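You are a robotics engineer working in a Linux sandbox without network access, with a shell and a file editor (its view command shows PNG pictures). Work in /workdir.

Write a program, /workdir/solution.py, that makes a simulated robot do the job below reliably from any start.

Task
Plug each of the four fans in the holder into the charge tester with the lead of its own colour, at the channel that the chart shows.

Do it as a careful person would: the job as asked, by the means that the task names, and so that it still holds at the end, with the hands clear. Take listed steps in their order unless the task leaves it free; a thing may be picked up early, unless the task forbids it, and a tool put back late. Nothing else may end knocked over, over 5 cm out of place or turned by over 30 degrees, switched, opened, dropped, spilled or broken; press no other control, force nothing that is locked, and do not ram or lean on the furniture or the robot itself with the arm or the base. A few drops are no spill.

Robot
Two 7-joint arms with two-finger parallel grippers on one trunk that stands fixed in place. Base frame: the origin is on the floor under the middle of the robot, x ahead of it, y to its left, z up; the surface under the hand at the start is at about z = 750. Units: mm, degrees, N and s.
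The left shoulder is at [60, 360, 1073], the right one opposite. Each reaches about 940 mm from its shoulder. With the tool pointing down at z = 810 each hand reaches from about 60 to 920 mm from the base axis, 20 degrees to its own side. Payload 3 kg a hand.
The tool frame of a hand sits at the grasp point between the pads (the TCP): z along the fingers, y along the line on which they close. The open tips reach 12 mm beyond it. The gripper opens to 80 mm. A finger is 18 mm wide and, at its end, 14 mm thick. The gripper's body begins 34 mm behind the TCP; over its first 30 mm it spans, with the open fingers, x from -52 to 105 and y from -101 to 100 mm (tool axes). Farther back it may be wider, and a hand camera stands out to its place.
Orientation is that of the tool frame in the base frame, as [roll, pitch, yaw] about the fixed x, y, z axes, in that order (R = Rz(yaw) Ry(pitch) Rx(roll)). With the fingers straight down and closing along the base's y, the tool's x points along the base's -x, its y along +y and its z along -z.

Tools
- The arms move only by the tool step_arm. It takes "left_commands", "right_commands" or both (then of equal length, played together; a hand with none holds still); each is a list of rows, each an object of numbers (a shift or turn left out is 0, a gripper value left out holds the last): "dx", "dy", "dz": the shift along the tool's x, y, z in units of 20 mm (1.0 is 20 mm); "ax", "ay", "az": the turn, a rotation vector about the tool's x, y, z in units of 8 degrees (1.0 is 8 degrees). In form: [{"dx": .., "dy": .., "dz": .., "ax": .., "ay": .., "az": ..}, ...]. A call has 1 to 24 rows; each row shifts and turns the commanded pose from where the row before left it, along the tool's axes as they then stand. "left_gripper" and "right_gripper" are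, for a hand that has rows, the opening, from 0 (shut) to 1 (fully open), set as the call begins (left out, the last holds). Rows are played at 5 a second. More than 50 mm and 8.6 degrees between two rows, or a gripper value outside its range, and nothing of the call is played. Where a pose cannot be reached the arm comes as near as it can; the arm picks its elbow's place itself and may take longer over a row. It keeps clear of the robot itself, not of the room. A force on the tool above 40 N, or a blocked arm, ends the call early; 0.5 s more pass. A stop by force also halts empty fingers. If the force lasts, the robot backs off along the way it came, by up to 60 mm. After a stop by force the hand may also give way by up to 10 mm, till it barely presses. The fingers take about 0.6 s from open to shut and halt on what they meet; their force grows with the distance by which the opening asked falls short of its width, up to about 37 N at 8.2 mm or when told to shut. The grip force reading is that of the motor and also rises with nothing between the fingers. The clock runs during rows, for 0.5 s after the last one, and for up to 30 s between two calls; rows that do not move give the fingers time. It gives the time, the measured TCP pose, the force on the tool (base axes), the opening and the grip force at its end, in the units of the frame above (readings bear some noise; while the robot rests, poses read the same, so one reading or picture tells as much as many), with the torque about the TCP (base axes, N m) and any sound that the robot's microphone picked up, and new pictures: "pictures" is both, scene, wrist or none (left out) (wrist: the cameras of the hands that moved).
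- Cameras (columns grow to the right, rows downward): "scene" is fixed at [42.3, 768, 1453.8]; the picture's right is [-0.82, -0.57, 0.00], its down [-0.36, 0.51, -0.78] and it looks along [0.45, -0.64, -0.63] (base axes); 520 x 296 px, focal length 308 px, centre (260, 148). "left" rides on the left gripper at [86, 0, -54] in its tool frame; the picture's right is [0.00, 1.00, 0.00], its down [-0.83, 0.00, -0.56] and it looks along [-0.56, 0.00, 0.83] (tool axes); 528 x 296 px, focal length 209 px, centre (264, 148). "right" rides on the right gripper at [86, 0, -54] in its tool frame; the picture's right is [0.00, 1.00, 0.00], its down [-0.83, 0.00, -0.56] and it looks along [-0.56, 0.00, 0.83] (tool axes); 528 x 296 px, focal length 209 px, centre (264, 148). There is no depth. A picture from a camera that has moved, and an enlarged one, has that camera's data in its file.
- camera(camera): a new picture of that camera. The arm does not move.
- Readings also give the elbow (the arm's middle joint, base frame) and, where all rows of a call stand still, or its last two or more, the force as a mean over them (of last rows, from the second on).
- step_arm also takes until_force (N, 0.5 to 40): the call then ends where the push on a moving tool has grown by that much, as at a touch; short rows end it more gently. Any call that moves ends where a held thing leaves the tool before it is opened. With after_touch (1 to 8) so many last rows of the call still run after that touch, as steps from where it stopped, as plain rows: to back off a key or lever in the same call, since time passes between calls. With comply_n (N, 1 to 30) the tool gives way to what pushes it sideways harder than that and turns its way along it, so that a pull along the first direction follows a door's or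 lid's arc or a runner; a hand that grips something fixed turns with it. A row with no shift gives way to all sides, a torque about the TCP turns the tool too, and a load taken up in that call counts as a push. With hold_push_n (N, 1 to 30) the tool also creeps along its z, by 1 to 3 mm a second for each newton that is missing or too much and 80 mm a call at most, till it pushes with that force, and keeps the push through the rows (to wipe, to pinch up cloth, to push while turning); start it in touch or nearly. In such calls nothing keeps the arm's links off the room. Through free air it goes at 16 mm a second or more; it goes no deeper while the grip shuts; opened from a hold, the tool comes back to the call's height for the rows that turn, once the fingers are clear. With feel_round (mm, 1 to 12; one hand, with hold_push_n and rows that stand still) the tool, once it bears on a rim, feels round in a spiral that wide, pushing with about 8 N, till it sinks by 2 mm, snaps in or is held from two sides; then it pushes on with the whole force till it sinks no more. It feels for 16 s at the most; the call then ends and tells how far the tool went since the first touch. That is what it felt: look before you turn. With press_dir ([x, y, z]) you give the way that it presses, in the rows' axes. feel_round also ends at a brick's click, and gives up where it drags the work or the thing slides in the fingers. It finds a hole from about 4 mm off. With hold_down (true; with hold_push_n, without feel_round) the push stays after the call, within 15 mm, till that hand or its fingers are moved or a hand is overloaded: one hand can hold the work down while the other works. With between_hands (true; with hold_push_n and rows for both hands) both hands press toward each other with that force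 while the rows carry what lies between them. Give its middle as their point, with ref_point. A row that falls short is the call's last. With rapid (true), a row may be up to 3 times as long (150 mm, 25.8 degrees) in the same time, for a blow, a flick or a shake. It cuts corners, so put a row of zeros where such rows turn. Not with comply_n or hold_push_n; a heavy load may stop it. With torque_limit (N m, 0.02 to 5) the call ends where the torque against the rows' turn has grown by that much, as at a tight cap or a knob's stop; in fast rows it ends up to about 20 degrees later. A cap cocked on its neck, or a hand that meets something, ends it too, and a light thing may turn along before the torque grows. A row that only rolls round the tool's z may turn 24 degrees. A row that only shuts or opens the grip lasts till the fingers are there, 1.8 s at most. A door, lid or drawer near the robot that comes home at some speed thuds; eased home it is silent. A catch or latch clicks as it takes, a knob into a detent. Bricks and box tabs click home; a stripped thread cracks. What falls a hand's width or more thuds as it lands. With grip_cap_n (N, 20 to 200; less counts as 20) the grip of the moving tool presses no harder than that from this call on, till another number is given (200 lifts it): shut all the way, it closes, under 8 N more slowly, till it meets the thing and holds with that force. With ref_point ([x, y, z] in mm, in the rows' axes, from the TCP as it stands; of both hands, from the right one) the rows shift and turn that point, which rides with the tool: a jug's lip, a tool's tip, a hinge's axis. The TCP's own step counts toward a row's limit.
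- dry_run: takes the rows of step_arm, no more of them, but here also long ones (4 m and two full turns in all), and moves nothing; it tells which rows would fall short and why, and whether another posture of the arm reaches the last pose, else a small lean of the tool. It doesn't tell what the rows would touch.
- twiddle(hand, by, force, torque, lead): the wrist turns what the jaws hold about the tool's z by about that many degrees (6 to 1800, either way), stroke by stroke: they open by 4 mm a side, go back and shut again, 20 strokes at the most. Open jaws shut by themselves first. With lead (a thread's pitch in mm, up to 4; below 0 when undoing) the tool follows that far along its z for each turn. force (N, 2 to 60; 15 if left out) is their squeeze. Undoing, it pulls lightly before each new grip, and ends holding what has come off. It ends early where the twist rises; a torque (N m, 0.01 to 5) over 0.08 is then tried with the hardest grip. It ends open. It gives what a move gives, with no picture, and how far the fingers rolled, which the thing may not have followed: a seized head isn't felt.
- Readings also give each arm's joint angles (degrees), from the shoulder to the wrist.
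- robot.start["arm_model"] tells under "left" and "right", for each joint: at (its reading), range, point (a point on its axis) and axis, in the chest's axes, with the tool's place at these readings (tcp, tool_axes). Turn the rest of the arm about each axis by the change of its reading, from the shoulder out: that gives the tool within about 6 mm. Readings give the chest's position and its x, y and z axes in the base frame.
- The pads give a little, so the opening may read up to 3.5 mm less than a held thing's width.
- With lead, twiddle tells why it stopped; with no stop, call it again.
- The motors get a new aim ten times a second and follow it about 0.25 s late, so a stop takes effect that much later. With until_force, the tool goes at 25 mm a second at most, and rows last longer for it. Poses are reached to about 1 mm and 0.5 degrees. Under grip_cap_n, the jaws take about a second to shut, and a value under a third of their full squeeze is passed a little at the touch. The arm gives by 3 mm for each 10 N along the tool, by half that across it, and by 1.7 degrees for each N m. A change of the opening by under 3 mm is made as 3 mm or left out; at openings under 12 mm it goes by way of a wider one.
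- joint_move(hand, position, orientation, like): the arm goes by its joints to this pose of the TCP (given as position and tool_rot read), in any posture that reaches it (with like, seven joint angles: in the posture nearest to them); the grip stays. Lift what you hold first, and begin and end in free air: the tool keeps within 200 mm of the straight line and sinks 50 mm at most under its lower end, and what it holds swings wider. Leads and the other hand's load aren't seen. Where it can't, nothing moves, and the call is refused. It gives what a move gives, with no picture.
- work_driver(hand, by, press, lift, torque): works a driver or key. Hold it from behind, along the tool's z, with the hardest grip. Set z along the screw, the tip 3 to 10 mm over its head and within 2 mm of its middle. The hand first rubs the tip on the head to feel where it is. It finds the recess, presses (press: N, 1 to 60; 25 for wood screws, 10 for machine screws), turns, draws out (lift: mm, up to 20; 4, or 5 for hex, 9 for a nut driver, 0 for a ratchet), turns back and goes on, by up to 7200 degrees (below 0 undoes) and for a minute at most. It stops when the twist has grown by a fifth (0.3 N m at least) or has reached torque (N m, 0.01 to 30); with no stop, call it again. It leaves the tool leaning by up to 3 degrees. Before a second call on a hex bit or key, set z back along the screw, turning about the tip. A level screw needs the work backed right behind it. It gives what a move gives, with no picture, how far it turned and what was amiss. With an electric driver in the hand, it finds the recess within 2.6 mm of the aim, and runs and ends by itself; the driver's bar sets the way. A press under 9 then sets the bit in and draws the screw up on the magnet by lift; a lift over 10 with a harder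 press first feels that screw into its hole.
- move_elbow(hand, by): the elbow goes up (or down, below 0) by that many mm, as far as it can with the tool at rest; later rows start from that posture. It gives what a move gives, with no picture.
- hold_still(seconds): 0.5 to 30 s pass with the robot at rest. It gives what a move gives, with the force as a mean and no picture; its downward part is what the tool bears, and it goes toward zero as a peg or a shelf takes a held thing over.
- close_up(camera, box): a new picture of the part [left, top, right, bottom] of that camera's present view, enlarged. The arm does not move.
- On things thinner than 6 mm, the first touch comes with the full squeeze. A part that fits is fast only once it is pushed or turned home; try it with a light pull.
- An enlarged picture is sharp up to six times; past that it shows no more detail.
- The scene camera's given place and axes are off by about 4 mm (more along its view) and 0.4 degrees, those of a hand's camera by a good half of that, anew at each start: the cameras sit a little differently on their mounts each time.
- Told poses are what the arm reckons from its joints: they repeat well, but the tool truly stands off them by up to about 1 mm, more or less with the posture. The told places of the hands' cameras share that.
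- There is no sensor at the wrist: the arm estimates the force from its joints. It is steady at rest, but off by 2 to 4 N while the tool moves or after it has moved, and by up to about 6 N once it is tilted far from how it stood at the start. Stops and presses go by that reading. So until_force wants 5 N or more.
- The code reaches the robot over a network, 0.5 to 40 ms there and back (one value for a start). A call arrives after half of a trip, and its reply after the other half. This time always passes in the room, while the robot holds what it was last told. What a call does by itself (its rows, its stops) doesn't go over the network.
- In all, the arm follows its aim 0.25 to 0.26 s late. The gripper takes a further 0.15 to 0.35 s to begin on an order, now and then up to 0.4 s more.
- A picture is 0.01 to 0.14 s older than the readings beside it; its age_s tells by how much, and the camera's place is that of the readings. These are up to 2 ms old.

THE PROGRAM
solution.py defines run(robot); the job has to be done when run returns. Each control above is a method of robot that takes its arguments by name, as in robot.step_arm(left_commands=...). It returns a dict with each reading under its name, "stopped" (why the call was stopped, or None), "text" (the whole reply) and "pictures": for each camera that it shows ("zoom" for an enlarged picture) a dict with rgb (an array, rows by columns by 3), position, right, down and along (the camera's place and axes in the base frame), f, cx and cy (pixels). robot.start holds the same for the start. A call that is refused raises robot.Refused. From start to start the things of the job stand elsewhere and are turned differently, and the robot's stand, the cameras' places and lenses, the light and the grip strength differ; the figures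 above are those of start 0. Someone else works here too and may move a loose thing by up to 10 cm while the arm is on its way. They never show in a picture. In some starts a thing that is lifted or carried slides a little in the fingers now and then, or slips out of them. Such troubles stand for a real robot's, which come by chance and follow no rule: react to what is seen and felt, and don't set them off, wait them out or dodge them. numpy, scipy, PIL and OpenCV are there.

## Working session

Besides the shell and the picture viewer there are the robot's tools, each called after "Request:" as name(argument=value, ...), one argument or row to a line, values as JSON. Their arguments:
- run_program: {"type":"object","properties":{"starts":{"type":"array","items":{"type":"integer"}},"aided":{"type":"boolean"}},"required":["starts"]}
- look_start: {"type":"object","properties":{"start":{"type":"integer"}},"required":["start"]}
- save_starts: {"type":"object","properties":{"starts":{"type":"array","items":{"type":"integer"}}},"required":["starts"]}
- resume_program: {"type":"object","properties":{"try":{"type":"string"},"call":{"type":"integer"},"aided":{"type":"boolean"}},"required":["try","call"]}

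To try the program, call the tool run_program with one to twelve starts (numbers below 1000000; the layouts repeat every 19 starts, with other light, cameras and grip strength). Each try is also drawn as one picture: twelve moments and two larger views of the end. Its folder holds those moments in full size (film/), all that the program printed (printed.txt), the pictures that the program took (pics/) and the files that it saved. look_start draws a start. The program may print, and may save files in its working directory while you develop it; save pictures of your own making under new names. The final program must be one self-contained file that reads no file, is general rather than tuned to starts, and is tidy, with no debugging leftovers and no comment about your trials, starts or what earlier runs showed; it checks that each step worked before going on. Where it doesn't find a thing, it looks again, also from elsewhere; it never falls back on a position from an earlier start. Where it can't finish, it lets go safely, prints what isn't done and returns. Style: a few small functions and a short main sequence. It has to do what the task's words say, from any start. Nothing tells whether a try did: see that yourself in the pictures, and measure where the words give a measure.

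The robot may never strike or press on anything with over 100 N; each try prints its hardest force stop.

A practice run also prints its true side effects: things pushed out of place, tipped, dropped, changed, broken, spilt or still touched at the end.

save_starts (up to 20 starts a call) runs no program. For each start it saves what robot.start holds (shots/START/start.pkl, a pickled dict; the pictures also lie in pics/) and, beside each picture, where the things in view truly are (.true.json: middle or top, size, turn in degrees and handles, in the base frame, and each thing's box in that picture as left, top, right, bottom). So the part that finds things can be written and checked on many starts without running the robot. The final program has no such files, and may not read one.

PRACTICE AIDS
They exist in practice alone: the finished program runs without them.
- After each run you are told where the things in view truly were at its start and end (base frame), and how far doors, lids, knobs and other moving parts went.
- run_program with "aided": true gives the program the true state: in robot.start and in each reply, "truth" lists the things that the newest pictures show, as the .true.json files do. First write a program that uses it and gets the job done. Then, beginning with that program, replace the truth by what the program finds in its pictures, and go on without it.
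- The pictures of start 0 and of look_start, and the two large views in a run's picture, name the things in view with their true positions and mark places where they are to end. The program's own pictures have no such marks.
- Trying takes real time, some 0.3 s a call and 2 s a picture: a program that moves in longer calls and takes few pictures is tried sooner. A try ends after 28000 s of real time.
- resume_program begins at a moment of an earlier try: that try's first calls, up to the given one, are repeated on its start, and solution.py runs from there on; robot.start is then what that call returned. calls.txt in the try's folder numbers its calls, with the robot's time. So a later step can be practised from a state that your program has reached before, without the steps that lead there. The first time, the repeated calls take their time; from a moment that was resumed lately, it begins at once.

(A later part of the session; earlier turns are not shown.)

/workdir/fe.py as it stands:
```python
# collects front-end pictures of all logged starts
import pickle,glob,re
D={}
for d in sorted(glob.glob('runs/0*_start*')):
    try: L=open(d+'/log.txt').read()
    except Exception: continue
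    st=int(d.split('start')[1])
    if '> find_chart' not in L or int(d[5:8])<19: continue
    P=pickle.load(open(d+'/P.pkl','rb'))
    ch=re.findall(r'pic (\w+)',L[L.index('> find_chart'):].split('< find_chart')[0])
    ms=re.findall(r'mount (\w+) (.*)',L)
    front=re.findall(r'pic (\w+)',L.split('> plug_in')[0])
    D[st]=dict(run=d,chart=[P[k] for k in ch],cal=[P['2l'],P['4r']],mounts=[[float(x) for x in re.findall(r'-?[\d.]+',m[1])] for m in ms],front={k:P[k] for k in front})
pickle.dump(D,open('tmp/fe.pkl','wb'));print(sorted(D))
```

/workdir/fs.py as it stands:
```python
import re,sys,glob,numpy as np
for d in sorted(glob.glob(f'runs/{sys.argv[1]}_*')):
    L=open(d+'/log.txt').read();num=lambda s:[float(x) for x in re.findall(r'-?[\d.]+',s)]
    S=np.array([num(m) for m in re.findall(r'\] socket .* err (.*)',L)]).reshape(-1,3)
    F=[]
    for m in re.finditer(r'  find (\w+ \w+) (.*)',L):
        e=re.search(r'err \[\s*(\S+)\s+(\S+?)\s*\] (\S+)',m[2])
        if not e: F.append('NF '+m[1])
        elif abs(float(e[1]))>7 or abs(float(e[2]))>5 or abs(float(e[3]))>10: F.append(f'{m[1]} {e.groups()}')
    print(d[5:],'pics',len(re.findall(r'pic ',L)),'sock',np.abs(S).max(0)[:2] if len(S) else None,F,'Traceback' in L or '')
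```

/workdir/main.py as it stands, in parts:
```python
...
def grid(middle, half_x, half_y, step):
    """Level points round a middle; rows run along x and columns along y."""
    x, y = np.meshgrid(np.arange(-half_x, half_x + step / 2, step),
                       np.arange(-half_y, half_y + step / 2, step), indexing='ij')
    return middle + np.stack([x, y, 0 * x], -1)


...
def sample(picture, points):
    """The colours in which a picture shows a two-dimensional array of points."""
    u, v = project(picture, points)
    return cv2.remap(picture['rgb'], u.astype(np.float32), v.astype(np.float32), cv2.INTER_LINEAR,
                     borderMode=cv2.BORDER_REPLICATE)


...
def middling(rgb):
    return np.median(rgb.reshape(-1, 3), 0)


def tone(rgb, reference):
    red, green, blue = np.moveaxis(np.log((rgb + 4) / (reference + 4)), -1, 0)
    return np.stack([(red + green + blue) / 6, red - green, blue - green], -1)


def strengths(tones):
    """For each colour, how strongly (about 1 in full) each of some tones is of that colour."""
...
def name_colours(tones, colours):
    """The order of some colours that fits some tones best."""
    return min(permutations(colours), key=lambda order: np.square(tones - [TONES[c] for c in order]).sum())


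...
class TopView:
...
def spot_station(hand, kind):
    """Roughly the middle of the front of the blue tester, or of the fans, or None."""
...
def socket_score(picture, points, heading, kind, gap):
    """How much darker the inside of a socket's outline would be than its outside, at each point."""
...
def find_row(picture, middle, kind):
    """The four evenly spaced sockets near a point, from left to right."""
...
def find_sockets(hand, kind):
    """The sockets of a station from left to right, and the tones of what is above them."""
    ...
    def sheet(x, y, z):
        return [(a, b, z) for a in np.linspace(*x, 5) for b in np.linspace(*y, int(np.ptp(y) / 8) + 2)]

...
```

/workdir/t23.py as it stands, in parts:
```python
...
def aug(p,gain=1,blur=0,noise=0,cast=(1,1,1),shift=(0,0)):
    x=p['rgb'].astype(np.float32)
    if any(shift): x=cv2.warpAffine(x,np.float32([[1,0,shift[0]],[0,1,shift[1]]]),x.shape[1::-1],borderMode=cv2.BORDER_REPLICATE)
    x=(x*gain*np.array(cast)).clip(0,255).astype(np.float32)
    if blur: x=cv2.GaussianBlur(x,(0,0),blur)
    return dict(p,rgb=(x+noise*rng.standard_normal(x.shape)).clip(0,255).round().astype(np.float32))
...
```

Request:
run_program(
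  starts=[6,46,101,102,103,104,105,106,107,108,109,110],
  aided=true,
)

```text
start 6: the program ran to its end; ended at 78 s after 51 calls; force stops 0; side effects: none; picture: runs/031_start6/film.png
truly, at the start (base frame, mm): white lead middle [455.0, 8.0, 752.0]; small white plug middle [484.0, 262.0, 754.0], turned 9.0 degrees; wide white plug middle [404.0, -252.0, 754.0], turned 171.0 degrees; pink lead middle [290.0, 75.0, 752.0]; small pink plug middle [288.0, 340.0, 754.0], turned 0.0 degrees; wide pink plug middle [291.0, -192.0, 754.0], turned -180.0 degrees; purple lead middle [450.0, 105.0, 753.0]; small purple plug middle [448.0, 365.0, 754.0], turned 0.0 degrees; wide purple plug middle [454.0, -157.0, 754.0], turned -175.0 degrees; black lead middle [372.0, 111.0, 752.0]; small black plug middle [370.0, 375.0, 754.0], turned 0.0 degrees; wide black plug middle [373.0, -156.0, 754.0], turned -180.0 degrees; white test fan middle [598.0, 340.0, 804.0], turned -180.0 degrees; pink test fan middle [598.0, 264.0, 804.0], turned -180.0 degrees; purple test fan middle [598.0, 188.0, 804.0], turned -180.0 degrees; black test fan middle [598.0, 112.0, 804.0], turned -180.0 degrees
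truly, at the end (base frame, mm): white lead middle [455.0, 8.0, 752.0]; small white plug middle [484.0, 262.0, 754.0], turned 9.0 degrees; wide white plug middle [404.0, -252.0, 754.0], turned 171.0 degrees; pink lead middle [290.0, 75.0, 752.0]; small pink plug middle [288.0, 340.0, 754.0], turned 0.0 degrees; wide pink plug middle [291.0, -192.0, 754.0], turned -180.0 degrees; purple lead middle [450.0, 105.0, 753.0]; small purple plug middle [448.0, 365.0, 754.0], turned 0.0 degrees; wide purple plug middle [454.0, -157.0, 754.0], turned -175.0 degrees; black lead middle [372.0, 111.0, 752.0]; small black plug middle [370.0, 375.0, 754.0], turned 0.0 degrees; wide black plug middle [373.0, -156.0, 754.0], turned -180.0 degrees; red tape gun middle [459.0, 574.0, 779.0], turned 10.0 degrees; white test fan middle [598.0, 340.0, 804.0], turned -180.0 degrees; pink test fan middle [598.0, 264.0, 804.0], turned -180.0 degrees; purple test fan middle [598.0, 188.0, 804.0], turned -180.0 degrees

start 46: the program ran to its end; ended at 75 s after 50 calls; force stops 0; side effects: none; picture: runs/031_start46/film.png
truly, at the start (base frame, mm): white lead middle [410.0, 25.0, 753.0]; wide white plug middle [412.0, -237.0, 754.0], turned -175.0 degrees; pink lead middle [413.0, 152.0, 752.0]; wide pink plug middle [431.0, -111.0, 754.0], turned -178.0 degrees; purple lead middle [467.0, 20.0, 752.0]; small purple plug middle [447.0, 283.0, 754.0], turned 4.0 degrees; wide purple plug middle [486.0, -247.0, 754.0], turned -176.0 degrees; black lead middle [321.0, 90.0, 752.0]; wide black plug middle [366.0, -174.0, 754.0], turned -170.0 degrees; pink test fan middle [598.0, 264.0, 804.0], turned -180.0 degrees; white test fan middle [598.0, 340.0,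 804.0], turned -180.0 degrees; purple test fan middle [598.0, 188.0, 804.0], turned -180.0 degrees; black test fan middle [598.0, 112.0, 804.0], turned -180.0 degrees; red tape gun middle [459.0, 574.0, 779.0], turned 10.0 degrees; wiring chart middle [818.0, 36.0, 883.0], turned -91.0 degrees
truly, at the end (base frame, mm): white lead middle [410.0, 25.0, 753.0]; small white plug middle [393.0, 283.0, 754.0], turned 8.0 degrees; wide white plug middle [412.0, -237.0, 754.0], turned -175.0 degrees; pink lead middle [413.0, 152.0, 752.0]; small pink plug middle [390.0, 411.0, 754.0], turned 10.0 degrees; wide pink plug middle [431.0, -111.0, 754.0], turned -178.0 degrees; purple lead middle [467.0, 20.0, 752.0]; small purple plug middle [447.0, 283.0, 754.0], turned 4.0 degrees; wide purple plug middle [486.0, -247.0, 754.0], turned -176.0 degrees; black lead middle [321.0, 90.0, 752.0]; small black plug middle [277.0, 350.0, 754.0], turned 10.0 degrees; wide black plug middle [366.0, -174.0, 754.0], turned -170.0 degrees; red tape gun middle [459.0, 574.0, 779.0], turned 10.0 degrees; white test fan middle [598.0, 340.0, 804.0], turned -180.0 degrees; pink test fan middle [598.0, 264.0, 804.0], turned -180.0 degrees; shipping label middle [680.0, 720.0, 825.0], turned -90.0 degrees

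start 101: the program ran to its end; ended at 74 s after 48 calls; force stops 0; side effects: none; picture: runs/031_start101/film.png
truly, at the start (base frame, mm): white lead middle [455.0, 8.0, 752.0]; small white plug middle [484.0, 262.0, 754.0], turned 9.0 degrees; wide white plug middle [404.0, -252.0, 754.0], turned 171.0 degrees; pink lead middle [290.0, 75.0, 752.0]; wide pink plug middle [291.0, -192.0, 754.0], turned -180.0 degrees; purple lead middle [450.0, 105.0, 753.0]; small purple plug middle [448.0, 365.0, 754.0], turned 0.0 degrees; wide purple plug middle [454.0, -157.0, 754.0], turned -175.0 degrees; black lead middle [372.0, 111.0, 752.0]; small black plug middle [370.0, 375.0, 754.0], turned 0.0 degrees; wide black plug middle [373.0, -156.0, 754.0], turned -180.0 degrees; pink test fan middle [598.0, 264.0, 804.0], turned -180.0 degrees; white test fan middle [598.0, 340.0, 804.0], turned -180.0 degrees; purple test fan middle [598.0, 188.0, 804.0], turned -180.0 degrees; black test fan middle [598.0, 112.0, 804.0], turned -180.0 degrees; wiring chart middle [811.0, -47.0, 883.0], turned -91.0 degrees
truly, at the end (base frame, mm): white lead middle [455.0, 8.0, 752.0]; small white plug middle [484.0, 262.0, 754.0], turned 9.0 degrees; wide white plug middle [404.0, -252.0, 754.0], turned 171.0 degrees; pink lead middle [290.0, 75.0, 752.0]; small pink plug middle [288.0, 340.0, 754.0], turned 0.0 degrees; wide pink plug middle [291.0, -192.0, 754.0], turned -180.0 degrees; purple lead middle [450.0, 105.0, 753.0]; small purple plug middle [448.0, 365.0, 754.0], turned 0.0 degrees; wide purple plug middle [454.0, -157.0, 754.0], turned -175.0 degrees; black lead middle [372.0, 111.0, 752.0]; small black plug middle [370.0, 375.0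, 754.0], turned 0.0 degrees; wide black plug middle [373.0, -156.0, 754.0], turned -180.0 degrees; red tape gun middle [459.0, 574.0, 779.0], turned 10.0 degrees; white test fan middle [598.0, 340.0, 804.0], turned -180.0 degrees; pink test fan middle [598.0, 264.0, 804.0], turned -180.0 degrees; purple test fan middle [598.0, 188.0, 804.0], turned -180.0 degrees

start 102: the program ran to its end; ended at 81 s after 51 calls; force stops 0; side effects: none; picture: runs/031_start102/film.png
truly, at the start (base frame, mm): white lead middle [444.0, 71.0, 752.0]; wide white plug middle [456.0, -192.0, 754.0], turned -177.0 degrees; pink lead middle [325.0, 60.0, 752.0]; wide pink plug middle [375.0, -204.0, 754.0], turned -169.0 degrees; purple lead middle [436.0, 132.0, 753.0]; small purple plug middle [458.0, 393.0, 754.0], turned -2.0 degrees; wide purple plug middle [434.0, -131.0, 754.0], turned -170.0 degrees; black lead middle [360.0, 167.0, 752.0]; wide black plug middle [373.0, -97.0, 754.0], turned -168.0 degrees; white test fan middle [598.0, 390.0, 804.0], turned -180.0 degrees; pink test fan middle [598.0, 314.0, 804.0], turned -180.0 degrees; purple test fan middle [598.0, 238.0, 804.0], turned -180.0 degrees; black test fan middle [598.0, 162.0, 804.0], turned -180.0 degrees; red tape gun middle [459.0, 624.0, 779.0], turned 10.0 degrees; wiring chart middle [811.0, 104.0, 883.0], turned -91.0 degrees
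truly, at the end (base frame, mm): white lead middle [444.0, 71.0, 752.0]; small white plug middle [431.0, 332.0, 754.0], turned 2.0 degrees; wide white plug middle [456.0, -192.0, 754.0], turned -177.0 degrees; pink lead middle [325.0, 60.0, 752.0]; small pink plug middle [276.0, 319.0, 754.0], turned 11.0 degrees; wide pink plug middle [375.0, -204.0, 754.0], turned -169.0 degrees; purple lead middle [436.0, 132.0, 753.0]; small purple plug middle [458.0, 393.0, 754.0], turned -2.0 degrees; wide purple plug middle [434.0, -131.0, 754.0], turned -170.0 degrees; black lead middle [360.0, 167.0, 752.0]; small black plug middle [368.0, 429.0, 754.0], turned -2.0 degrees; wide black plug middle [373.0, -97.0, 754.0], turned -168.0 degrees; white test fan middle [598.0, 390.0, 804.0], turned -180.0 degrees; red tape gun middle [459.0, 624.0, 779.0], turned 10.0 degrees; pink test fan middle [598.0, 314.0, 804.0], turned -180.0 degrees; purple test fan middle [598.0, 238.0, 804.0], turned -180.0 degrees

start 103: the program ran to its end; ended at 81 s after 51 calls; force stops 0; side effects: none; picture: runs/031_start103/film.png
truly, at the start (base frame, mm): white lead middle [410.0, 25.0, 753.0]; wide white plug middle [412.0, -237.0, 754.0], turned -175.0 degrees; pink lead middle [413.0, 152.0, 752.0]; wide pink plug middle [431.0, -111.0, 754.0], turned -178.0 degrees; purple lead middle [467.0, 20.0, 752.0]; wide purple plug middle [486.0, -247.0, 754.0], turned -176.0 degrees; black lead middle [321.0, 90.0, 752.0]; wide black plug middle [366.0, -174.0, 754.0], turned -170.0 degrees; white test fan middle [598.0, 340.0, 804.0], turned -180.0 degrees; pink test fan middle [598.0, 264.0, 804.0], turned -180.0 degrees; purple test fan middle [598.0,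 188.0, 804.0], turned -180.0 degrees; black test fan middle [598.0, 112.0, 804.0], turned -180.0 degrees; red tape gun middle [459.0, 574.0, 779.0], turned 10.0 degrees; wiring chart middle [818.0, 36.0, 883.0], turned -91.0 degrees
truly, at the end (base frame, mm): white lead middle [410.0, 25.0, 753.0]; small white plug middle [393.0, 283.0, 754.0], turned 8.0 degrees; wide white plug middle [412.0, -237.0, 754.0], turned -175.0 degrees; pink lead middle [413.0, 152.0, 752.0]; small pink plug middle [390.0, 411.0, 754.0], turned 10.0 degrees; wide pink plug middle [431.0, -111.0, 754.0], turned -178.0 degrees; purple lead middle [467.0, 20.0, 752.0]; small purple plug middle [447.0, 283.0, 754.0], turned 4.0 degrees; wide purple plug middle [486.0, -247.0, 754.0], turned -176.0 degrees; black lead middle [321.0, 90.0, 752.0]; small black plug middle [277.0, 350.0, 754.0], turned 10.0 degrees; wide black plug middle [366.0, -174.0, 754.0], turned -170.0 degrees; red tape gun middle [459.0, 574.0, 779.0], turned 10.0 degrees; white test fan middle [598.0, 340.0, 804.0], turned -180.0 degrees; pink test fan middle [598.0, 264.0, 804.0], turned -180.0 degrees; shipping label middle [680.0, 720.0, 825.0], turned -90.0 degrees

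start 104: the program ran to its end; ended at 77 s after 51 calls; force stops 0; side effects: none; picture: runs/031_start104/film.png
truly, at the start (base frame, mm): white lead middle [452.0, 151.0, 752.0]; small white plug middle [480.0, 413.0, 754.0], turned -5.0 degrees; wide white plug middle [424.0, -114.0, 754.0], turned 174.0 degrees; pink lead middle [276.0, 10.0, 752.0]; wide pink plug middle [291.0, -258.0, 754.0], turned -177.0 degrees; purple lead middle [475.0, 38.0, 752.0]; small purple plug middle [488.0, 302.0, 754.0], turned -4.0 degrees; wide purple plug middle [465.0, -230.0, 754.0], turned 179.0 degrees; black lead middle [365.0, 26.0, 752.0]; wide black plug middle [362.0, -241.0, 754.0], turned 180.0 degrees; pink test fan middle [598.0, 264.0, 804.0], turned -180.0 degrees; purple test fan middle [598.0, 188.0, 804.0], turned -180.0 degrees; white test fan middle [598.0, 340.0, 804.0], turned -180.0 degrees; black test fan middle [598.0, 112.0, 804.0], turned -180.0 degrees; wiring chart middle [812.0, 64.0, 883.0], turned -90.0 degrees
truly, at the end (base frame, mm): white lead middle [452.0, 151.0, 752.0]; small white plug middle [480.0, 413.0, 754.0], turned -5.0 degrees; wide white plug middle [424.0, -114.0, 754.0], turned 174.0 degrees; pink lead middle [276.0, 10.0, 752.0]; small pink plug middle [261.0, 273.0, 754.0], turned 3.0 degrees; wide pink plug middle [291.0, -258.0, 754.0], turned -177.0 degrees; purple lead middle [475.0, 38.0, 752.0]; small purple plug middle [488.0, 302.0, 754.0], turned -4.0 degrees; wide purple plug middle [465.0, -230.0, 754.0], turned 179.0 degrees; black lead middle [365.0, 26.0, 752.0]; small black plug middle [367.0, 290.0, 754.0], turned 0.0 degrees; wide black plug middle [362.0, -241.0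, 754.0], turned 180.0 degrees; red tape gun middle [459.0, 574.0, 779.0], turned 10.0 degrees; white test fan middle [598.0, 340.0, 804.0], turned -180.0 degrees; pink test fan middle [598.0, 264.0, 804.0], turned -180.0 degrees; shipping label middle [680.0, 720.0, 825.0], turned -90.0 degrees

start 105: the program ran to its end; ended at 78 s after 49 calls; force stops 0; side effects: none; picture: runs/031_start105/film.png
truly, at the start (base frame, mm): white lead middle [444.0, 71.0, 752.0]; small white plug middle [485.0, 327.0, 754.0], turned -9.0 degrees; wide white plug middle [423.0, -191.0, 754.0], turned 173.0 degrees; pink lead middle [327.0, 4.0, 752.0]; wide pink plug middle [334.0, -263.0, 754.0], turned -178.0 degrees; purple lead middle [446.0, -3.0, 754.0]; wide purple plug middle [445.0, -267.0, 754.0], turned 179.0 degrees; black lead middle [452.0, 56.0, 756.0]; wide black plug middle [484.0, -207.0, 754.0], turned -175.0 degrees; white test fan middle [598.0, 290.0, 804.0], turned -180.0 degrees; pink test fan middle [598.0, 214.0, 804.0], turned -180.0 degrees; purple test fan middle [598.0, 138.0, 804.0], turned -180.0 degrees; black test fan middle [598.0, 62.0, 804.0], turned -180.0 degrees; red tape gun middle [459.0, 524.0, 779.0], turned 10.0 degrees; wiring chart middle [810.0, -23.0, 883.0], turned -91.0 degrees
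truly, at the end (base frame, mm): white lead middle [444.0, 71.0, 752.0]; small white plug middle [485.0, 327.0, 754.0], turned -9.0 degrees; wide white plug middle [423.0, -191.0, 754.0], turned 173.0 degrees; pink lead middle [327.0, 4.0, 752.0]; small pink plug middle [319.0, 268.0, 754.0], turned 2.0 degrees; wide pink plug middle [334.0, -263.0, 754.0], turned -178.0 degrees; purple lead middle [446.0, -3.0, 754.0]; small purple plug middle [467.0, 256.0, 754.0], turned -8.0 degrees; wide purple plug middle [445.0, -267.0, 754.0], turned 179.0 degrees; black lead middle [452.0, 56.0, 756.0]; small black plug middle [444.0, 315.0, 754.0], turned -1.0 degrees; wide black plug middle [484.0, -207.0, 754.0], turned -175.0 degrees; red tape gun middle [459.0, 524.0, 779.0], turned 10.0 degrees; white test fan middle [598.0, 290.0, 804.0], turned -180.0 degrees; shipping label middle [680.0, 670.0, 825.0], turned -90.0 degrees; pink test fan middle [598.0, 214.0, 804.0], turned -180.0 degrees

start 106: the program ran to its end; ended at 83 s after 50 calls; force stops 0; side effects: none; picture: runs/031_start106/film.png
truly, at the start (base frame, mm): white lead middle [524.0, 8.0, 753.0]; small white plug middle [499.0, 271.0, 754.0], turned 3.0 degrees; wide white plug middle [547.0, -259.0, 754.0], turned -175.0 degrees; pink lead middle [403.0, 27.0, 752.0]; wide pink plug middle [399.0, -241.0, 754.0], turned 179.0 degrees; purple lead middle [564.0, 122.0, 752.0]; small purple plug middle [565.0, 386.0, 754.0], turned 0.0 degrees; wide purple plug middle [562.0, -146.0, 754.0], turned 180.0 degrees; black lead middle [499.0, 106.0, 752.0]; small black plug middle [528.0, 367.0, 754.0], turned -3.0 degrees; wide black plug middle [470.0, -159.0, 754.0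], turned 174.0 degrees; pink test fan middle [698.0, 264.0, 804.0], turned -180.0 degrees; purple test fan middle [698.0, 188.0, 804.0], turned -180.0 degrees; white test fan middle [698.0, 340.0, 804.0], turned -180.0 degrees; black test fan middle [698.0, 112.0, 804.0], turned -180.0 degrees
truly, at the end (base frame, mm): white lead middle [524.0, 8.0, 753.0]; small white plug middle [499.0, 271.0, 754.0], turned 3.0 degrees; wide white plug middle [547.0, -259.0, 754.0], turned -175.0 degrees; pink lead middle [403.0, 27.0, 752.0]; small pink plug middle [406.0, 291.0, 754.0], turned -1.0 degrees; wide pink plug middle [399.0, -241.0, 754.0], turned 179.0 degrees; purple lead middle [564.0, 122.0, 752.0]; small purple plug middle [565.0, 386.0, 754.0], turned 0.0 degrees; wide purple plug middle [562.0, -146.0, 754.0], turned 180.0 degrees; black lead middle [499.0, 106.0, 752.0]; small black plug middle [528.0, 367.0, 754.0], turned -3.0 degrees; wide black plug middle [470.0, -159.0, 754.0], turned 174.0 degrees; red tape gun middle [559.0, 574.0, 779.0], turned 10.0 degrees; white test fan middle [698.0, 340.0, 804.0], turned -180.0 degrees; pink test fan middle [698.0, 264.0, 804.0], turned -180.0 degrees

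start 107: the program ran to its end; ended at 81 s after 51 calls; force stops 0; side effects: none; picture: runs/031_start107/film.png
truly, at the start (base frame, mm): white lead middle [469.0, 156.0, 752.0]; small white plug middle [504.0, 416.0, 754.0], turned -9.0 degrees; wide white plug middle [427.0, -105.0, 754.0], turned 176.0 degrees; pink lead middle [366.0, 33.0, 752.0]; small pink plug middle [321.0, 292.0, 754.0], turned 10.0 degrees; wide pink plug middle [409.0, -230.0, 754.0], turned -171.0 degrees; purple lead middle [448.0, 28.0, 752.0]; small purple plug middle [435.0, 291.0, 754.0], turned 3.0 degrees; wide purple plug middle [469.0, -238.0, 754.0], turned -176.0 degrees; black lead middle [403.0, 139.0, 752.0]; small black plug middle [428.0, 401.0, 754.0], turned -5.0 degrees; wide black plug middle [348.0, -120.0, 754.0], turned 160.0 degrees; pink test fan middle [598.0, 264.0, 804.0], turned -180.0 degrees; white test fan middle [598.0, 340.0, 804.0], turned -180.0 degrees; purple test fan middle [598.0, 188.0, 804.0], turned -180.0 degrees; black test fan middle [598.0, 112.0, 804.0], turned -180.0 degrees
truly, at the end (base frame, mm): white lead middle [469.0, 156.0, 752.0]; small white plug middle [504.0, 416.0, 754.0], turned -9.0 degrees; wide white plug middle [427.0, -105.0, 754.0], turned 176.0 degrees; pink lead middle [366.0, 33.0, 752.0]; small pink plug middle [321.0, 292.0, 754.0], turned 10.0 degrees; wide pink plug middle [409.0, -230.0, 754.0], turned -171.0 degrees; purple lead middle [448.0, 28.0, 752.0]; small purple plug middle [435.0, 291.0, 754.0], turned 3.0 degrees; wide purple plug middle [469.0, -238.0, 754.0], turned -176.0 degrees; black lead middle [403.0, 139.0, 752.0]; small black plug middle [428.0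, 401.0, 754.0], turned -5.0 degrees; wide black plug middle [348.0, -120.0, 754.0], turned 160.0 degrees; red tape gun middle [459.0, 574.0, 779.0], turned 10.0 degrees; white test fan middle [598.0, 340.0, 804.0], turned -180.0 degrees; pink test fan middle [598.0, 264.0, 804.0], turned -180.0 degrees; purple test fan middle [598.0, 188.0, 804.0], turned -180.0 degrees

start 108: the program ran to its end; ended at 76 s after 49 calls; force stops 0; side effects: none; picture: runs/031_start108/film.png
truly, at the start (base frame, mm): white lead middle [461.0, 52.0, 752.0]; wide white plug middle [455.0, -214.0, 754.0], turned 179.0 degrees; pink lead middle [359.0, -36.0, 752.0]; wide pink plug middle [348.0, -303.0, 754.0], turned 178.0 degrees; purple lead middle [517.0, 68.0, 753.0]; small purple plug middle [531.0, 330.0, 754.0], turned -4.0 degrees; wide purple plug middle [482.0, -195.0, 755.0], turned 164.0 degrees; black lead middle [468.0, -14.0, 752.0]; wide black plug middle [532.0, -269.0, 754.0], turned -169.0 degrees; pink test fan middle [648.0, 214.0, 804.0], turned -180.0 degrees; white test fan middle [648.0, 290.0, 804.0], turned -180.0 degrees; purple test fan middle [648.0, 138.0, 804.0], turned -180.0 degrees; black test fan middle [648.0, 62.0, 804.0], turned -180.0 degrees; red tape gun middle [509.0, 524.0, 779.0], turned 10.0 degrees; wiring chart middle [869.0, 10.0, 883.0], turned -90.0 degrees
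truly, at the end (base frame, mm): white lead middle [461.0, 52.0, 752.0]; small white plug middle [466.0, 315.0, 754.0], turned 1.0 degrees; wide white plug middle [455.0, -214.0, 754.0], turned 179.0 degrees; pink lead middle [359.0, -36.0, 752.0]; small pink plug middle [370.0, 228.0, 754.0], turned -2.0 degrees; wide pink plug middle [348.0, -303.0, 754.0], turned 178.0 degrees; purple lead middle [517.0, 68.0, 753.0]; small purple plug middle [531.0, 330.0, 754.0], turned -4.0 degrees; wide purple plug middle [482.0, -195.0, 755.0], turned 164.0 degrees; black lead middle [468.0, -14.0, 752.0]; small black plug middle [425.0, 241.0, 754.0], turned -1.0 degrees; wide black plug middle [532.0, -269.0, 754.0], turned -169.0 degrees; red tape gun middle [509.0, 524.0, 779.0], turned 10.0 degrees; white test fan middle [648.0, 290.0, 804.0], turned -180.0 degrees; shipping label middle [730.0, 670.0, 825.0], turned -90.0 degrees; pink test fan middle [648.0, 214.0, 804.0], turned -180.0 degrees

start 109: the program ran to its end; ended at 75 s after 49 calls; force stops 0; side effects: none; picture: runs/031_start109/film.png
truly, at the start (base frame, mm): white lead middle [431.0, 223.0, 752.0]; small white plug middle [448.0, 487.0, 754.0], turned -14.0 degrees; wide white plug middle [417.0, -44.0, 754.0], turned 176.0 degrees; pink lead middle [291.0, 108.0, 752.0]; small pink plug middle [302.0, 372.0, 754.0], turned -2.0 degrees; wide pink plug middle [279.0, -160.0, 754.0], turned 178.0 degrees; purple lead middle [464.0, 161.0, 752.0]; small purple plug middle [456.0, 422.0, 754.0], turned 5.0 degrees; wide purple plug middle [466.0, -106.0, 754.0], turned -179.0 degrees; black lead middle [417.0, 261.0, 753.0]; small black plug middle [485.0, 514.0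, 754.0], turned -13.0 degrees; wide black plug middle [364.0, 0.0, 754.0], turned 166.0 degrees; black test fan middle [598.0, 212.0, 804.0], turned -180.0 degrees; white test fan middle [598.0, 440.0, 804.0], turned -180.0 degrees; pink test fan middle [598.0, 364.0, 804.0], turned -180.0 degrees; purple test fan middle [598.0, 288.0, 804.0], turned -180.0 degrees
truly, at the end (base frame, mm): white lead middle [431.0, 223.0, 752.0]; small white plug middle [448.0, 487.0, 754.0], turned -14.0 degrees; wide white plug middle [417.0, -44.0, 754.0], turned 176.0 degrees; pink lead middle [291.0, 108.0, 752.0]; small pink plug middle [302.0, 372.0, 754.0], turned -2.0 degrees; wide pink plug middle [279.0, -160.0, 754.0], turned 178.0 degrees; purple lead middle [464.0, 161.0, 752.0]; small purple plug middle [456.0, 422.0, 754.0], turned 5.0 degrees; wide purple plug middle [466.0, -106.0, 754.0], turned -179.0 degrees; black lead middle [417.0, 261.0, 753.0]; small black plug middle [485.0, 514.0, 754.0], turned -13.0 degrees; wide black plug middle [364.0, 0.0, 754.0], turned 166.0 degrees; white test fan middle [598.0, 440.0, 804.0], turned -180.0 degrees; pink test fan middle [598.0, 364.0, 804.0], turned -180.0 degrees; red tape gun middle [459.0, 674.0, 779.0], turned 10.0 degrees; purple test fan middle [598.0, 288.0, 804.0], turned -180.0 degrees

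start 110: the program ran to its end; ended at 73 s after 48 calls; force stops 0; side effects: none; picture: runs/031_start110/film.png
truly, at the start (base frame, mm): white lead middle [411.0, 132.0, 752.0]; small white plug middle [406.0, 396.0, 754.0], turned 1.0 degrees; wide white plug middle [415.0, -135.0, 754.0], turned -179.0 degrees; pink lead middle [296.0, 111.0, 752.0]; wide pink plug middle [269.0, -155.0, 754.0], turned 174.0 degrees; purple lead middle [472.0, 23.0, 752.0]; small purple plug middle [459.0, 286.0, 754.0], turned 3.0 degrees; wide purple plug middle [486.0, -245.0, 754.0], turned -177.0 degrees; black lead middle [354.0, 54.0, 752.0]; wide black plug middle [320.0, -212.0, 754.0], turned 173.0 degrees; purple test fan middle [598.0, 188.0, 804.0], turned -180.0 degrees; pink test fan middle [598.0, 264.0, 804.0], turned -180.0 degrees; black test fan middle [598.0, 112.0, 804.0], turned -180.0 degrees; white test fan middle [598.0, 340.0, 804.0], turned -180.0 degrees; wiring chart middle [814.0, 84.0, 883.0], turned -89.0 degrees; red tape gun middle [459.0, 574.0, 779.0], turned 10.0 degrees
truly, at the end (base frame, mm): white lead middle [411.0, 132.0, 752.0]; small white plug middle [406.0, 396.0, 754.0], turned 1.0 degrees; wide white plug middle [415.0, -135.0, 754.0], turned -179.0 degrees; pink lead middle [296.0, 111.0, 752.0]; small pink plug middle [321.0, 374.0, 754.0], turned -6.0 degrees; wide pink plug middle [269.0, -155.0, 754.0], turned 174.0 degrees; purple lead middle [472.0, 23.0, 752.0]; small purple plug middle [459.0, 286.0, 754.0], turned 3.0 degrees; wide purple plug middle [486.0, -245.0, 754.0], turned -177.0 degrees; black lead middle [354.0, 54.0, 752.0]; small black plug middle [387.0, 316.0, 754.0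], turned -7.0 degrees; wide black plug middle [320.0, -212.0, 754.0], turned 173.0 degrees; red tape gun middle [459.0, 574.0, 779.0], turned 10.0 degrees; white test fan middle [598.0, 340.0, 804.0], turned -180.0 degrees; pink test fan middle [598.0, 264.0, 804.0], turned -180.0 degrees; shipping label middle [680.0, 720.0, 825.0], turned -90.0 degrees
```

```bash
cd /workdir && python3 fs.py 031
```

```text
031_start101 pics 19 sock [1.4 0.6] [] 
031_start102 pics 19 sock [2.  0.8] [] 
031_start103 pics 19 sock [1.7 0.4] [] 
031_start104 pics 19 sock [2.2 0.7] [] 
031_start105 pics 19 sock [1.4 0.4] [] 
031_start106 pics 19 sock [1.4 1. ] [] 
031_start107 pics 19 sock [2.6 1.1] [] 
031_start108 pics 19 sock [0.8 0.8] [] 
031_start109 pics 19 sock [2.5 0.6] [] 
031_start110 pics 19 sock [2.4 0.3] [] 
031_start46 pics 19 sock [1.7 0.9] [] 
031_start6 pics 19 sock [2.2 0.4] [] 
```

```bash
cd /workdir && awk -F'[][ ]' '$2>=404 && $2<=434' runs/030_start33/log.txt | sed -E "s/q \[[^]]*\]//" | cut -c1-220 | tail -22; ls runs/030_start33 runs/030_start33/film
```

```text
[418 t=762]    . s r 7 [351.3 -34.  763. ] [180.   6.  80.] w 15.1 F [-1.6  0.  -1.5]  {'right_gripper': 0.0}  
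[418 t=762] < pick P([350.4 -37.5 754.5] -100)
[418 t=762] > insert (right, wide black, P([350.4 -37.5 754.5] -100), Grasp(pinch=False, turn=0, tilt=6)) 
[419 t=764]    . s r 5 [351.5 -34.3 802.8] [180.   6.  80.] w 15.1 F [-3.5 -0.4 -0.2]    
[420 t=767]    . s r 15 [431.2 -26.  835.2] [180.   6. 180.] w 15.1 F [-2.1  0.1 -2.7]    
[421 t=769]    . s r 4 [456.3 -26.3 824.9] [ 180.    6. -180.] w 15.1 F [-1.3 -0.7  0.9]    
[422 t=769]    pic 422r [176 170 352 268]
[422 t=769] INHAND rel [10.7  0.3 -8.9] yaw 90.0 tilt 93 h 11.0 hand tilt 6 w 15.1
[423 t=770]    . s r 5 [466.4 -26.5 805.2] [180.   6. 180.] w 15.1 F [-0.7 -0.4  0.5]    
[424 t=772]    . s r 6 [478.8 -25.6 805. ] [ 180.    6. -180.] w 15.1 F [-1.5  0.5 -1.1]  {'until_force': 12}  
[425 t=773]    . s r 3 [478.9 -26.9 804.8] [-180.    6. -180.] w 15.1 F [-0.4  0.8  0.4]    
[426 t=776]    . s r 20 [485.5 -26.4 804.5] [ 180.    6. -180.] w 15.1 F [-2.5  1.  -0.6]  {'until_force': 15} stopped in row 11 (right hand): the force on the tool changed by as much as was asked; the commanded pose now
[427 t=784]    . s r 3 [490.6 -26.3 806.7] [-180.    2.  180.] w 15.1 F [-3.9 -0.6 -1.7]  {'hold_push_n': 24, 'feel_round': 4} stopped in row 3 (right hand): it sank and bears again, or is held from two sides; the comman
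[427 t=784] HEARD ['heard: snap']
[428 t=786]    . s r 7 [491.6 -26.6 805.7] [-180.    2.  180.] w 24.2 F [-2.5 -1.6 -2.1]  {'right_gripper': 0.3}  
[429 t=788]    . s r 6 [479.5 -26.5 851.5] [-180.    3.  180.] w 24.2 F [ 0.1 -1.  -1.4]    
[429 t=788] < insert True
[430 t=789]    . s r 3 [479.6 -26.4 870.1] [-180.    3.  180.] w 24.2 F [-2.4  0.4 -2.1]    
[431 t=791]    . j r 0 [ 428.3  -49.7 1001.9] [180. -28. 180.] w 24.2 F [-0.9  0.6 -1.5]  {'hand': 'right', 'position': [428.4089163739392, -49.5114086644742, 1001.5], 'orientation': [180.0, -28.0, 179.99034672233003], '
[432 t=792]    . s r 3 [ 428.6  -49.4 1000.9] [-180.  -28. -180.] w 0.0 F [-2.7  0.8 -1.5]  {'right_gripper': 0.0}  
[433 t=793]    . s r 3 [ 428.6  -49.4 1001.9] [180. -28. 180.] w 0.0 F [-1.6  0.3 -1.1]    
[434 t=793]    pic 434r None
runs/030_start33:
P.pkl
calls.txt
film
film.png
log.txt
pics
printed.txt
solution.py

runs/030_start33/film:
00_0s.png
01_35s.png
02_70s.png
03_111s.png
04_164s.png
05_236s.png
06_329s.png
07_455s.png
08_629s.png
09_738s.png
10_871s.png
11_972s.png
```

View /workdir/runs/030_start33/film.png

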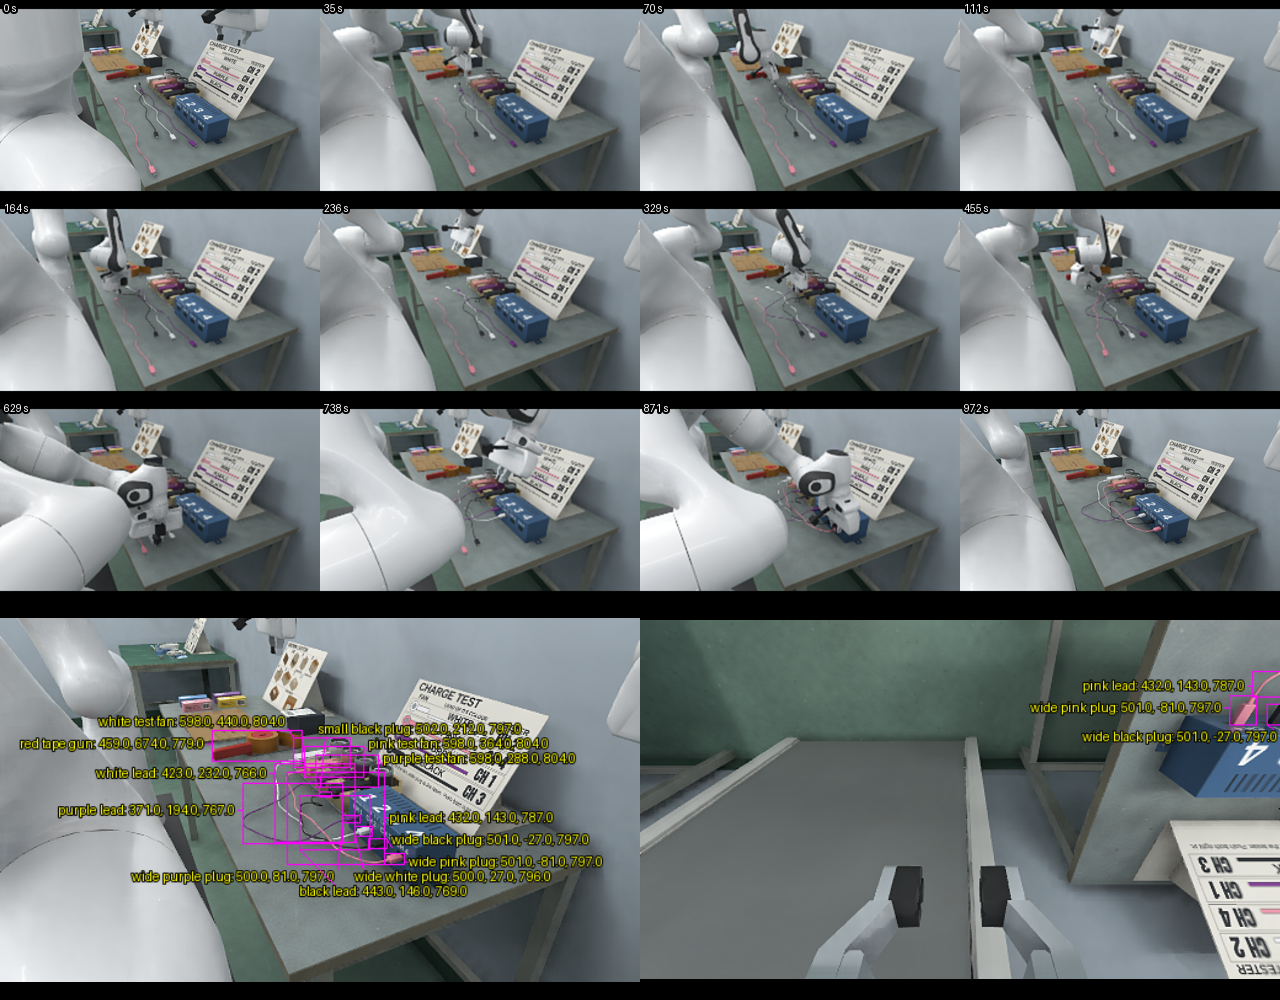

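```bash
cd /workdir && python3 fe.py >/dev/null && cat > t24.py <<'E'
from t23 import *
from multiprocessing import Pool
cv2.setNumThreads(1)
class F(M.Hand):
    def __init__(s,side,pics,o): s.side=side;s.outward=1 if side=='left' else -1;s.pics=list(pics);s.o=o
    def move(s,g,*a,**k): s.pose=g
    swing=align=move
    def look(s,box=None): return aug(s.pics.pop(0),**s.o)
    def look_at(s,*a): return s.look()
OPT=(dict(gain=1.3),dict(gain=.55,noise=5),dict(blur=1.3,noise=4),dict(cast=(1.12,1,.86),noise=3),dict(cast=(.88,1,1.14),noise=3),dict(cast=(.92,1.06,.92),gain=1.15))
def one(st):
    d=D[st];out=[]
    for side,kind in (('right',M.WIDE),('left',M.SMALL)):
        pics=[p for k,p in d['front'].items() if k[-1]==side[0]][1:7]
        def go(o):
            try:
                S,t=M.find_sockets(F(side,pics,o),kind)
                return np.array([s.point for s in S]),M.name_colours(t,M.TONES) if kind is M.SMALL else None
            except IndexError: return None
        base=go({})
        if base is None: out.append(f'{st} {side} base none');continue
        for o in OPT:
            r=go(o)
            if r is None: out.append(f'{st} {side} {o} NONE')
            elif r[1]!=base[1] or (np.abs(r[0]-base[0]).max(0)>(1.5,1,1)).any(): out.append(f'{st} {side} {o} {r[1]} {np.abs(r[0]-base[0]).max(0)}')
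    return out
if __name__=='__main__':
    with Pool(2) as p: print(len(D),*sum(p.map(one,list(D)),[]),sep='\n')
E
time python3 t24.py
```

```text
multiprocessing.pool.RemoteTraceback: 
"""
Traceback (most recent call last):
  File "/workdir/t24.py", line 23, in one
    r=go(o)
  File "/workdir/t24.py", line 17, in go
    S,t=M.find_sockets(F(side,pics,o),kind)
        ~~~~~~~~~~~~~~^^^^^^^^^^^^^^^^^^^^^
  File "/workdir/main.py", line 476, in find_sockets
    raise Stuck(f'the sockets for the {kind.name} plugs were not found')
main.Stuck: the sockets for the wide plugs were not found
"""

The above exception was the direct cause of the following exception:

Traceback (most recent call last):
  File "/workdir/t24.py", line 28, in <module>
    with Pool(2) as p: print(len(D),*sum(p.map(one,list(D)),[]),sep='\n')
                                         ~~~~~^^^^^^^^^^^^^
main.Stuck: the sockets for the wide plugs were not found

real	0m4.636s
user	0m6.998s
sys	0m1.256s
```

```bash
cd /workdir && sed -i 's/except IndexError/except (IndexError,M.Stuck)/' t24.py && time python3 t24.py
```

```text
43
1 right {'gain': 0.55, 'noise': 5} NONE
1 right {'blur': 1.3, 'noise': 4} NONE
1 left {'blur': 1.3, 'noise': 4} NONE
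10 right {'gain': 0.55, 'noise': 5} NONE
10 right {'blur': 1.3, 'noise': 4} NONE
10 left {'gain': 0.55, 'noise': 5} NONE
10 left {'blur': 1.3, 'noise': 4} NONE
14 right {'gain': 0.55, 'noise': 5} NONE
14 right {'blur': 1.3, 'noise': 4} NONE
14 left {'gain': 1.3} NONE
14 left {'gain': 0.55, 'noise': 5} NONE
14 left {'cast': (1.12, 1, 0.86), 'noise': 3} NONE
4 right {'gain': 0.55, 'noise': 5} NONE
4 right {'blur': 1.3, 'noise': 4} NONE
4 left {'gain': 0.55, 'noise': 5} NONE
4 left {'blur': 1.3, 'noise': 4} NONE
0 right {'gain': 0.55, 'noise': 5} NONE
0 left {'gain': 1.3} NONE
7 right {'gain': 0.55, 'noise': 5} NONE
7 right {'blur': 1.3, 'noise': 4} NONE
7 left {'gain': 0.55, 'noise': 5} NONE
20 right {'gain': 0.55, 'noise': 5} NONE
20 left {'gain': 0.55, 'noise': 5} NONE
21 right {'gain': 0.55, 'noise': 5} NONE
22 right {'gain': 0.55, 'noise': 5} NONE
22 left {'gain': 1.3} NONE
22 left {'blur': 1.3, 'noise': 4} NONE
22 left {'cast': (0.92, 1.06, 0.92), 'gain': 1.15} NONE
24 right {'gain': 0.55, 'noise': 5} NONE
24 right {'blur': 1.3, 'noise': 4} NONE
24 left {'blur': 1.3, 'noise': 4} NONE
25 right {'gain': 0.55, 'noise': 5} NONE
25 left {'blur': 1.3, 'noise': 4} NONE
27 right {'gain': 0.55, 'noise': 5} NONE
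27 left {'gain': 1.3} NONE
27 left {'blur': 1.3, 'noise': 4} NONE
27 left {'cast': (1.12, 1, 0.86), 'noise': 3} NONE
28 right {'gain': 0.55, 'noise': 5} NONE
28 left {'gain': 0.55, 'noise': 5} NONE
29 right {'gain': 0.55, 'noise': 5} NONE
29 left {'gain': 0.55, 'noise': 5} NONE
29 left {'blur': 1.3, 'noise': 4} NONE
30 right {'gain': 0.55, 'noise': 5} NONE
31 right {'gain': 0.55, 'noise': 5} NONE
31 right {'blur': 1.3, 'noise': 4} NONE
32 right {'gain': 0.55, 'noise': 5} NONE
32 left {'gain': 0.55, 'noise': 5} NONE
34 right {'gain': 0.55, 'noise': 5} NONE
34 left {'gain': 1.3} NONE
35 right {'gain': 0.55, 'noise': 5} NONE
36 right {'gain': 0.55, 'noise': 5} NONE
36 left {'gain': 0.55, 'noise': 5} NONE
36 left {'blur': 1.3, 'noise': 4} NONE
37 right {'gain': 0.55, 'noise': 5} NONE
37 left {'gain': 1.3} NONE
39 right {'gain': 0.55, 'noise': 5} NONE
39 right {'blur': 1.3, 'noise': 4} NONE
39 left {'blur': 1.3, 'noise': 4} NONE
48 right {'gain': 0.55, 'noise': 5} NONE
48 left {'blur': 1.3, 'noise': 4} NONE
19 right {'gain': 0.55, 'noise': 5} NONE
19 left {'gain': 0.55, 'noise': 5} NONE
26 right {'gain': 0.55, 'noise': 5} NONE
26 left {'blur': 1.3, 'noise': 4} NONE
33 right {'gain': 0.55, 'noise': 5} NONE
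33 right {'blur': 1.3, 'noise': 4} NONE
33 left {'blur': 1.3, 'noise': 4} NONE
40 right {'gain': 0.55, 'noise': 5} NONE
40 left {'gain': 0.55, 'noise': 5} NONE
41 right {'gain': 0.55, 'noise': 5} NONE
41 right {'blur': 1.3, 'noise': 4} NONE
41 left {'gain': 0.55, 'noise': 5} NONE
42 right {'gain': 0.55, 'noise': 5} NONE
42 right {'blur': 1.3, 'noise': 4} NONE
42 left {'gain': 1.3} NONE
43 right {'gain': 0.55, 'noise': 5} NONE
43 left {'gain': 1.3} NONE
46 right {'gain': 0.55, 'noise': 5} NONE
47 right {'gain': 0.55, 'noise': 5} NONE
47 left {'gain': 1.3} NONE
47 left {'cast': (0.92, 1.06, 0.92), 'gain': 1.15} NONE
6 right {'gain': 0.55, 'noise': 5} NONE
6 left {'gain': 0.55, 'noise': 5} NONE
6 left {'blur': 1.3, 'noise': 4} NONE
101 right {'gain': 0.55, 'noise': 5} NONE
101 left {'blur': 1.3, 'noise': 4} NONE
102 right {'gain': 0.55, 'noise': 5} NONE
102 right {'blur': 1.3, 'noise': 4} NONE
102 left {'gain': 0.55, 'noise': 5} NONE
102 left {'blur': 1.3, 'noise': 4} NONE
103 right {'gain': 0.55, 'noise': 5} NONE
103 right {'blur': 1.3, 'noise': 4} NONE
103 left {'gain': 0.55, 'noise': 5} NONE
104 right {'gain': 0.55, 'noise': 5} NONE
104 right {'blur': 1.3, 'noise': 4} NONE
104 left {'gain': 0.55, 'noise': 5} NONE
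104 left {'blur': 1.3, 'noise': 4} NONE
105 right {'gain': 0.55, 'noise': 5} NONE
106 right {'gain': 0.55, 'noise': 5} NONE
106 left {'gain': 0.55, 'noise': 5} NONE
106 left {'blur': 1.3, 'noise': 4} NONE
107 right {'gain': 0.55, 'noise': 5} NONE
107 left {'gain': 0.55, 'noise': 5} NONE
108 right {'gain': 0.55, 'noise': 5} NONE
108 left {'gain': 0.55, 'noise': 5} NONE
108 left {'blur': 1.3, 'noise': 4} NONE
109 right {'gain': 0.55, 'noise': 5} NONE
109 left {'blur': 1.3, 'noise': 4} NONE
110 right {'gain': 0.55, 'noise': 5} NONE
110 left {'gain': 1.3} NONE
110 left {'blur': 1.3, 'noise': 4} NONE
real	1m57.484s
user	3m20.368s
sys	0m10.155s
```

```bash
cd /workdir && cat > t25.py <<'E'
from t24 import *
def one(st):
    d=D[st];out=[]
    for side,kind in (('right',M.WIDE),('left',M.SMALL)):
        pics=[p for k,p in d['front'].items() if k[-1]==side[0]][1:7]
        def spot(o):
            h=F(side,pics,o);h.pose=pics[0]['pose'];return M.spot_station(h,kind)
        m=spot({});row=M.find_row(fl(pics[1]),m,kind)
        for i,o in enumerate(({},)+OPT):
            m2=spot(o)
            if m2 is None or abs(m2-m).max()>25: out.append((side,i,'spot',st))
            r=M.find_row(aug(pics[1],**o),m,kind)
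            if max(abs(a.point-b.point).max() for a,b in zip(r,row))>4: out.append((side,i,'row',st))
            sc=[M.socket_score(aug(p,**o),M.grid(s.point,8,8,.2),s.heading,kind,.5).max() for p,s in zip(pics[2:],row)]
            out.append((side,i,'score',min(sc)))
    g=d['front']['7r']['rgb'].astype(np.float32)[...,1];n=np.median(abs(g-cv2.blur(g,(3,3))))*1.48
    out.append(('right',0,'noise',n));out.append(('right',0,'level',np.median(g)))
    return out
if __name__=='__main__':
    with Pool(2) as p: R=sum(p.map(one,[s for s in D if s!=46 or 1]),[])
    for key in sorted({r[:3] for r in R}):
        v=[r[3] for r in R if r[:3]==key]
        print(key,len(v) if key[2] in ('spot','row') else ' '.join('%.2f'%x for x in np.percentile(v,[0,10,50,100])))
E
time python3 t25.py
```

```text
('left', 0, 'score') 0.67 1.01 1.11 1.28
('left', 1, 'score') 0.68 1.03 1.13 1.30
('left', 1, 'spot') 11
('left', 2, 'score') 0.67 0.95 1.04 1.23
('left', 2, 'spot') 27
('left', 3, 'row') 22
('left', 3, 'score') 0.49 0.81 0.89 1.04
('left', 3, 'spot') 2
('left', 4, 'score') 0.65 1.00 1.09 1.27
('left', 4, 'spot') 6
('left', 5, 'score') 0.70 1.03 1.11 1.29
('left', 6, 'score') 0.68 1.01 1.11 1.29
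('left', 6, 'spot') 2
('right', 0, 'level') 92.00 96.20 111.00 144.00
('right', 0, 'noise') 0.82 1.15 1.48 2.63
('right', 0, 'score') 0.37 0.47 0.59 0.80
('right', 1, 'score') 0.37 0.48 0.59 0.81
('right', 2, 'score') 0.39 0.48 0.55 0.75
('right', 2, 'spot') 43
('right', 3, 'score') 0.36 0.42 0.48 0.58
('right', 3, 'spot') 43
('right', 4, 'score') 0.37 0.48 0.56 0.77
('right', 4, 'spot') 35
('right', 5, 'score') 0.38 0.48 0.59 0.81
('right', 5, 'spot') 39
('right', 6, 'score') 0.37 0.47 0.59 0.80
real	2m24.939s
user	4m10.339s
sys	0m6.451s
```

```bash
cd /workdir && cat > t26.py <<'E'
from t24 import *
ims=[]
for st,side in ((14,'left'),(22,'left'),(47,'left'),(6,'left'),(1,'right'),(4,'right')):
    kind=M.WIDE if side=='right' else M.SMALL
    p=[p for k,p in D[st]['front'].items() if k[-1]==side[0]][1]
    q=aug(p,gain=1.3,noise=3)
    points = M.grid(np.array([650, p['pose'][1], 750 + kind.blocks[0][2]]), 330, 400, 2)
    rgb=cv2.GaussianBlur(M.sample(q,points),(0,0),2);t=M.tone(rgb,M.middling(q['rgb']));s=M.strengths(t)
    m=np.dstack([(s['pink']>.45)&(t[...,1]<.85),(s['purple']>.45)&(t[...,1]<.85),(t[..., 1] < -0.2) & (t[..., 2] > 0.2)])*255
    ims+=[rgb[::-1,::-1].astype(np.uint8),m[::-1,::-1].astype(np.uint8)]
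sheet(ims,4)
E
python3 t26.py
```

```text
(no output)
```

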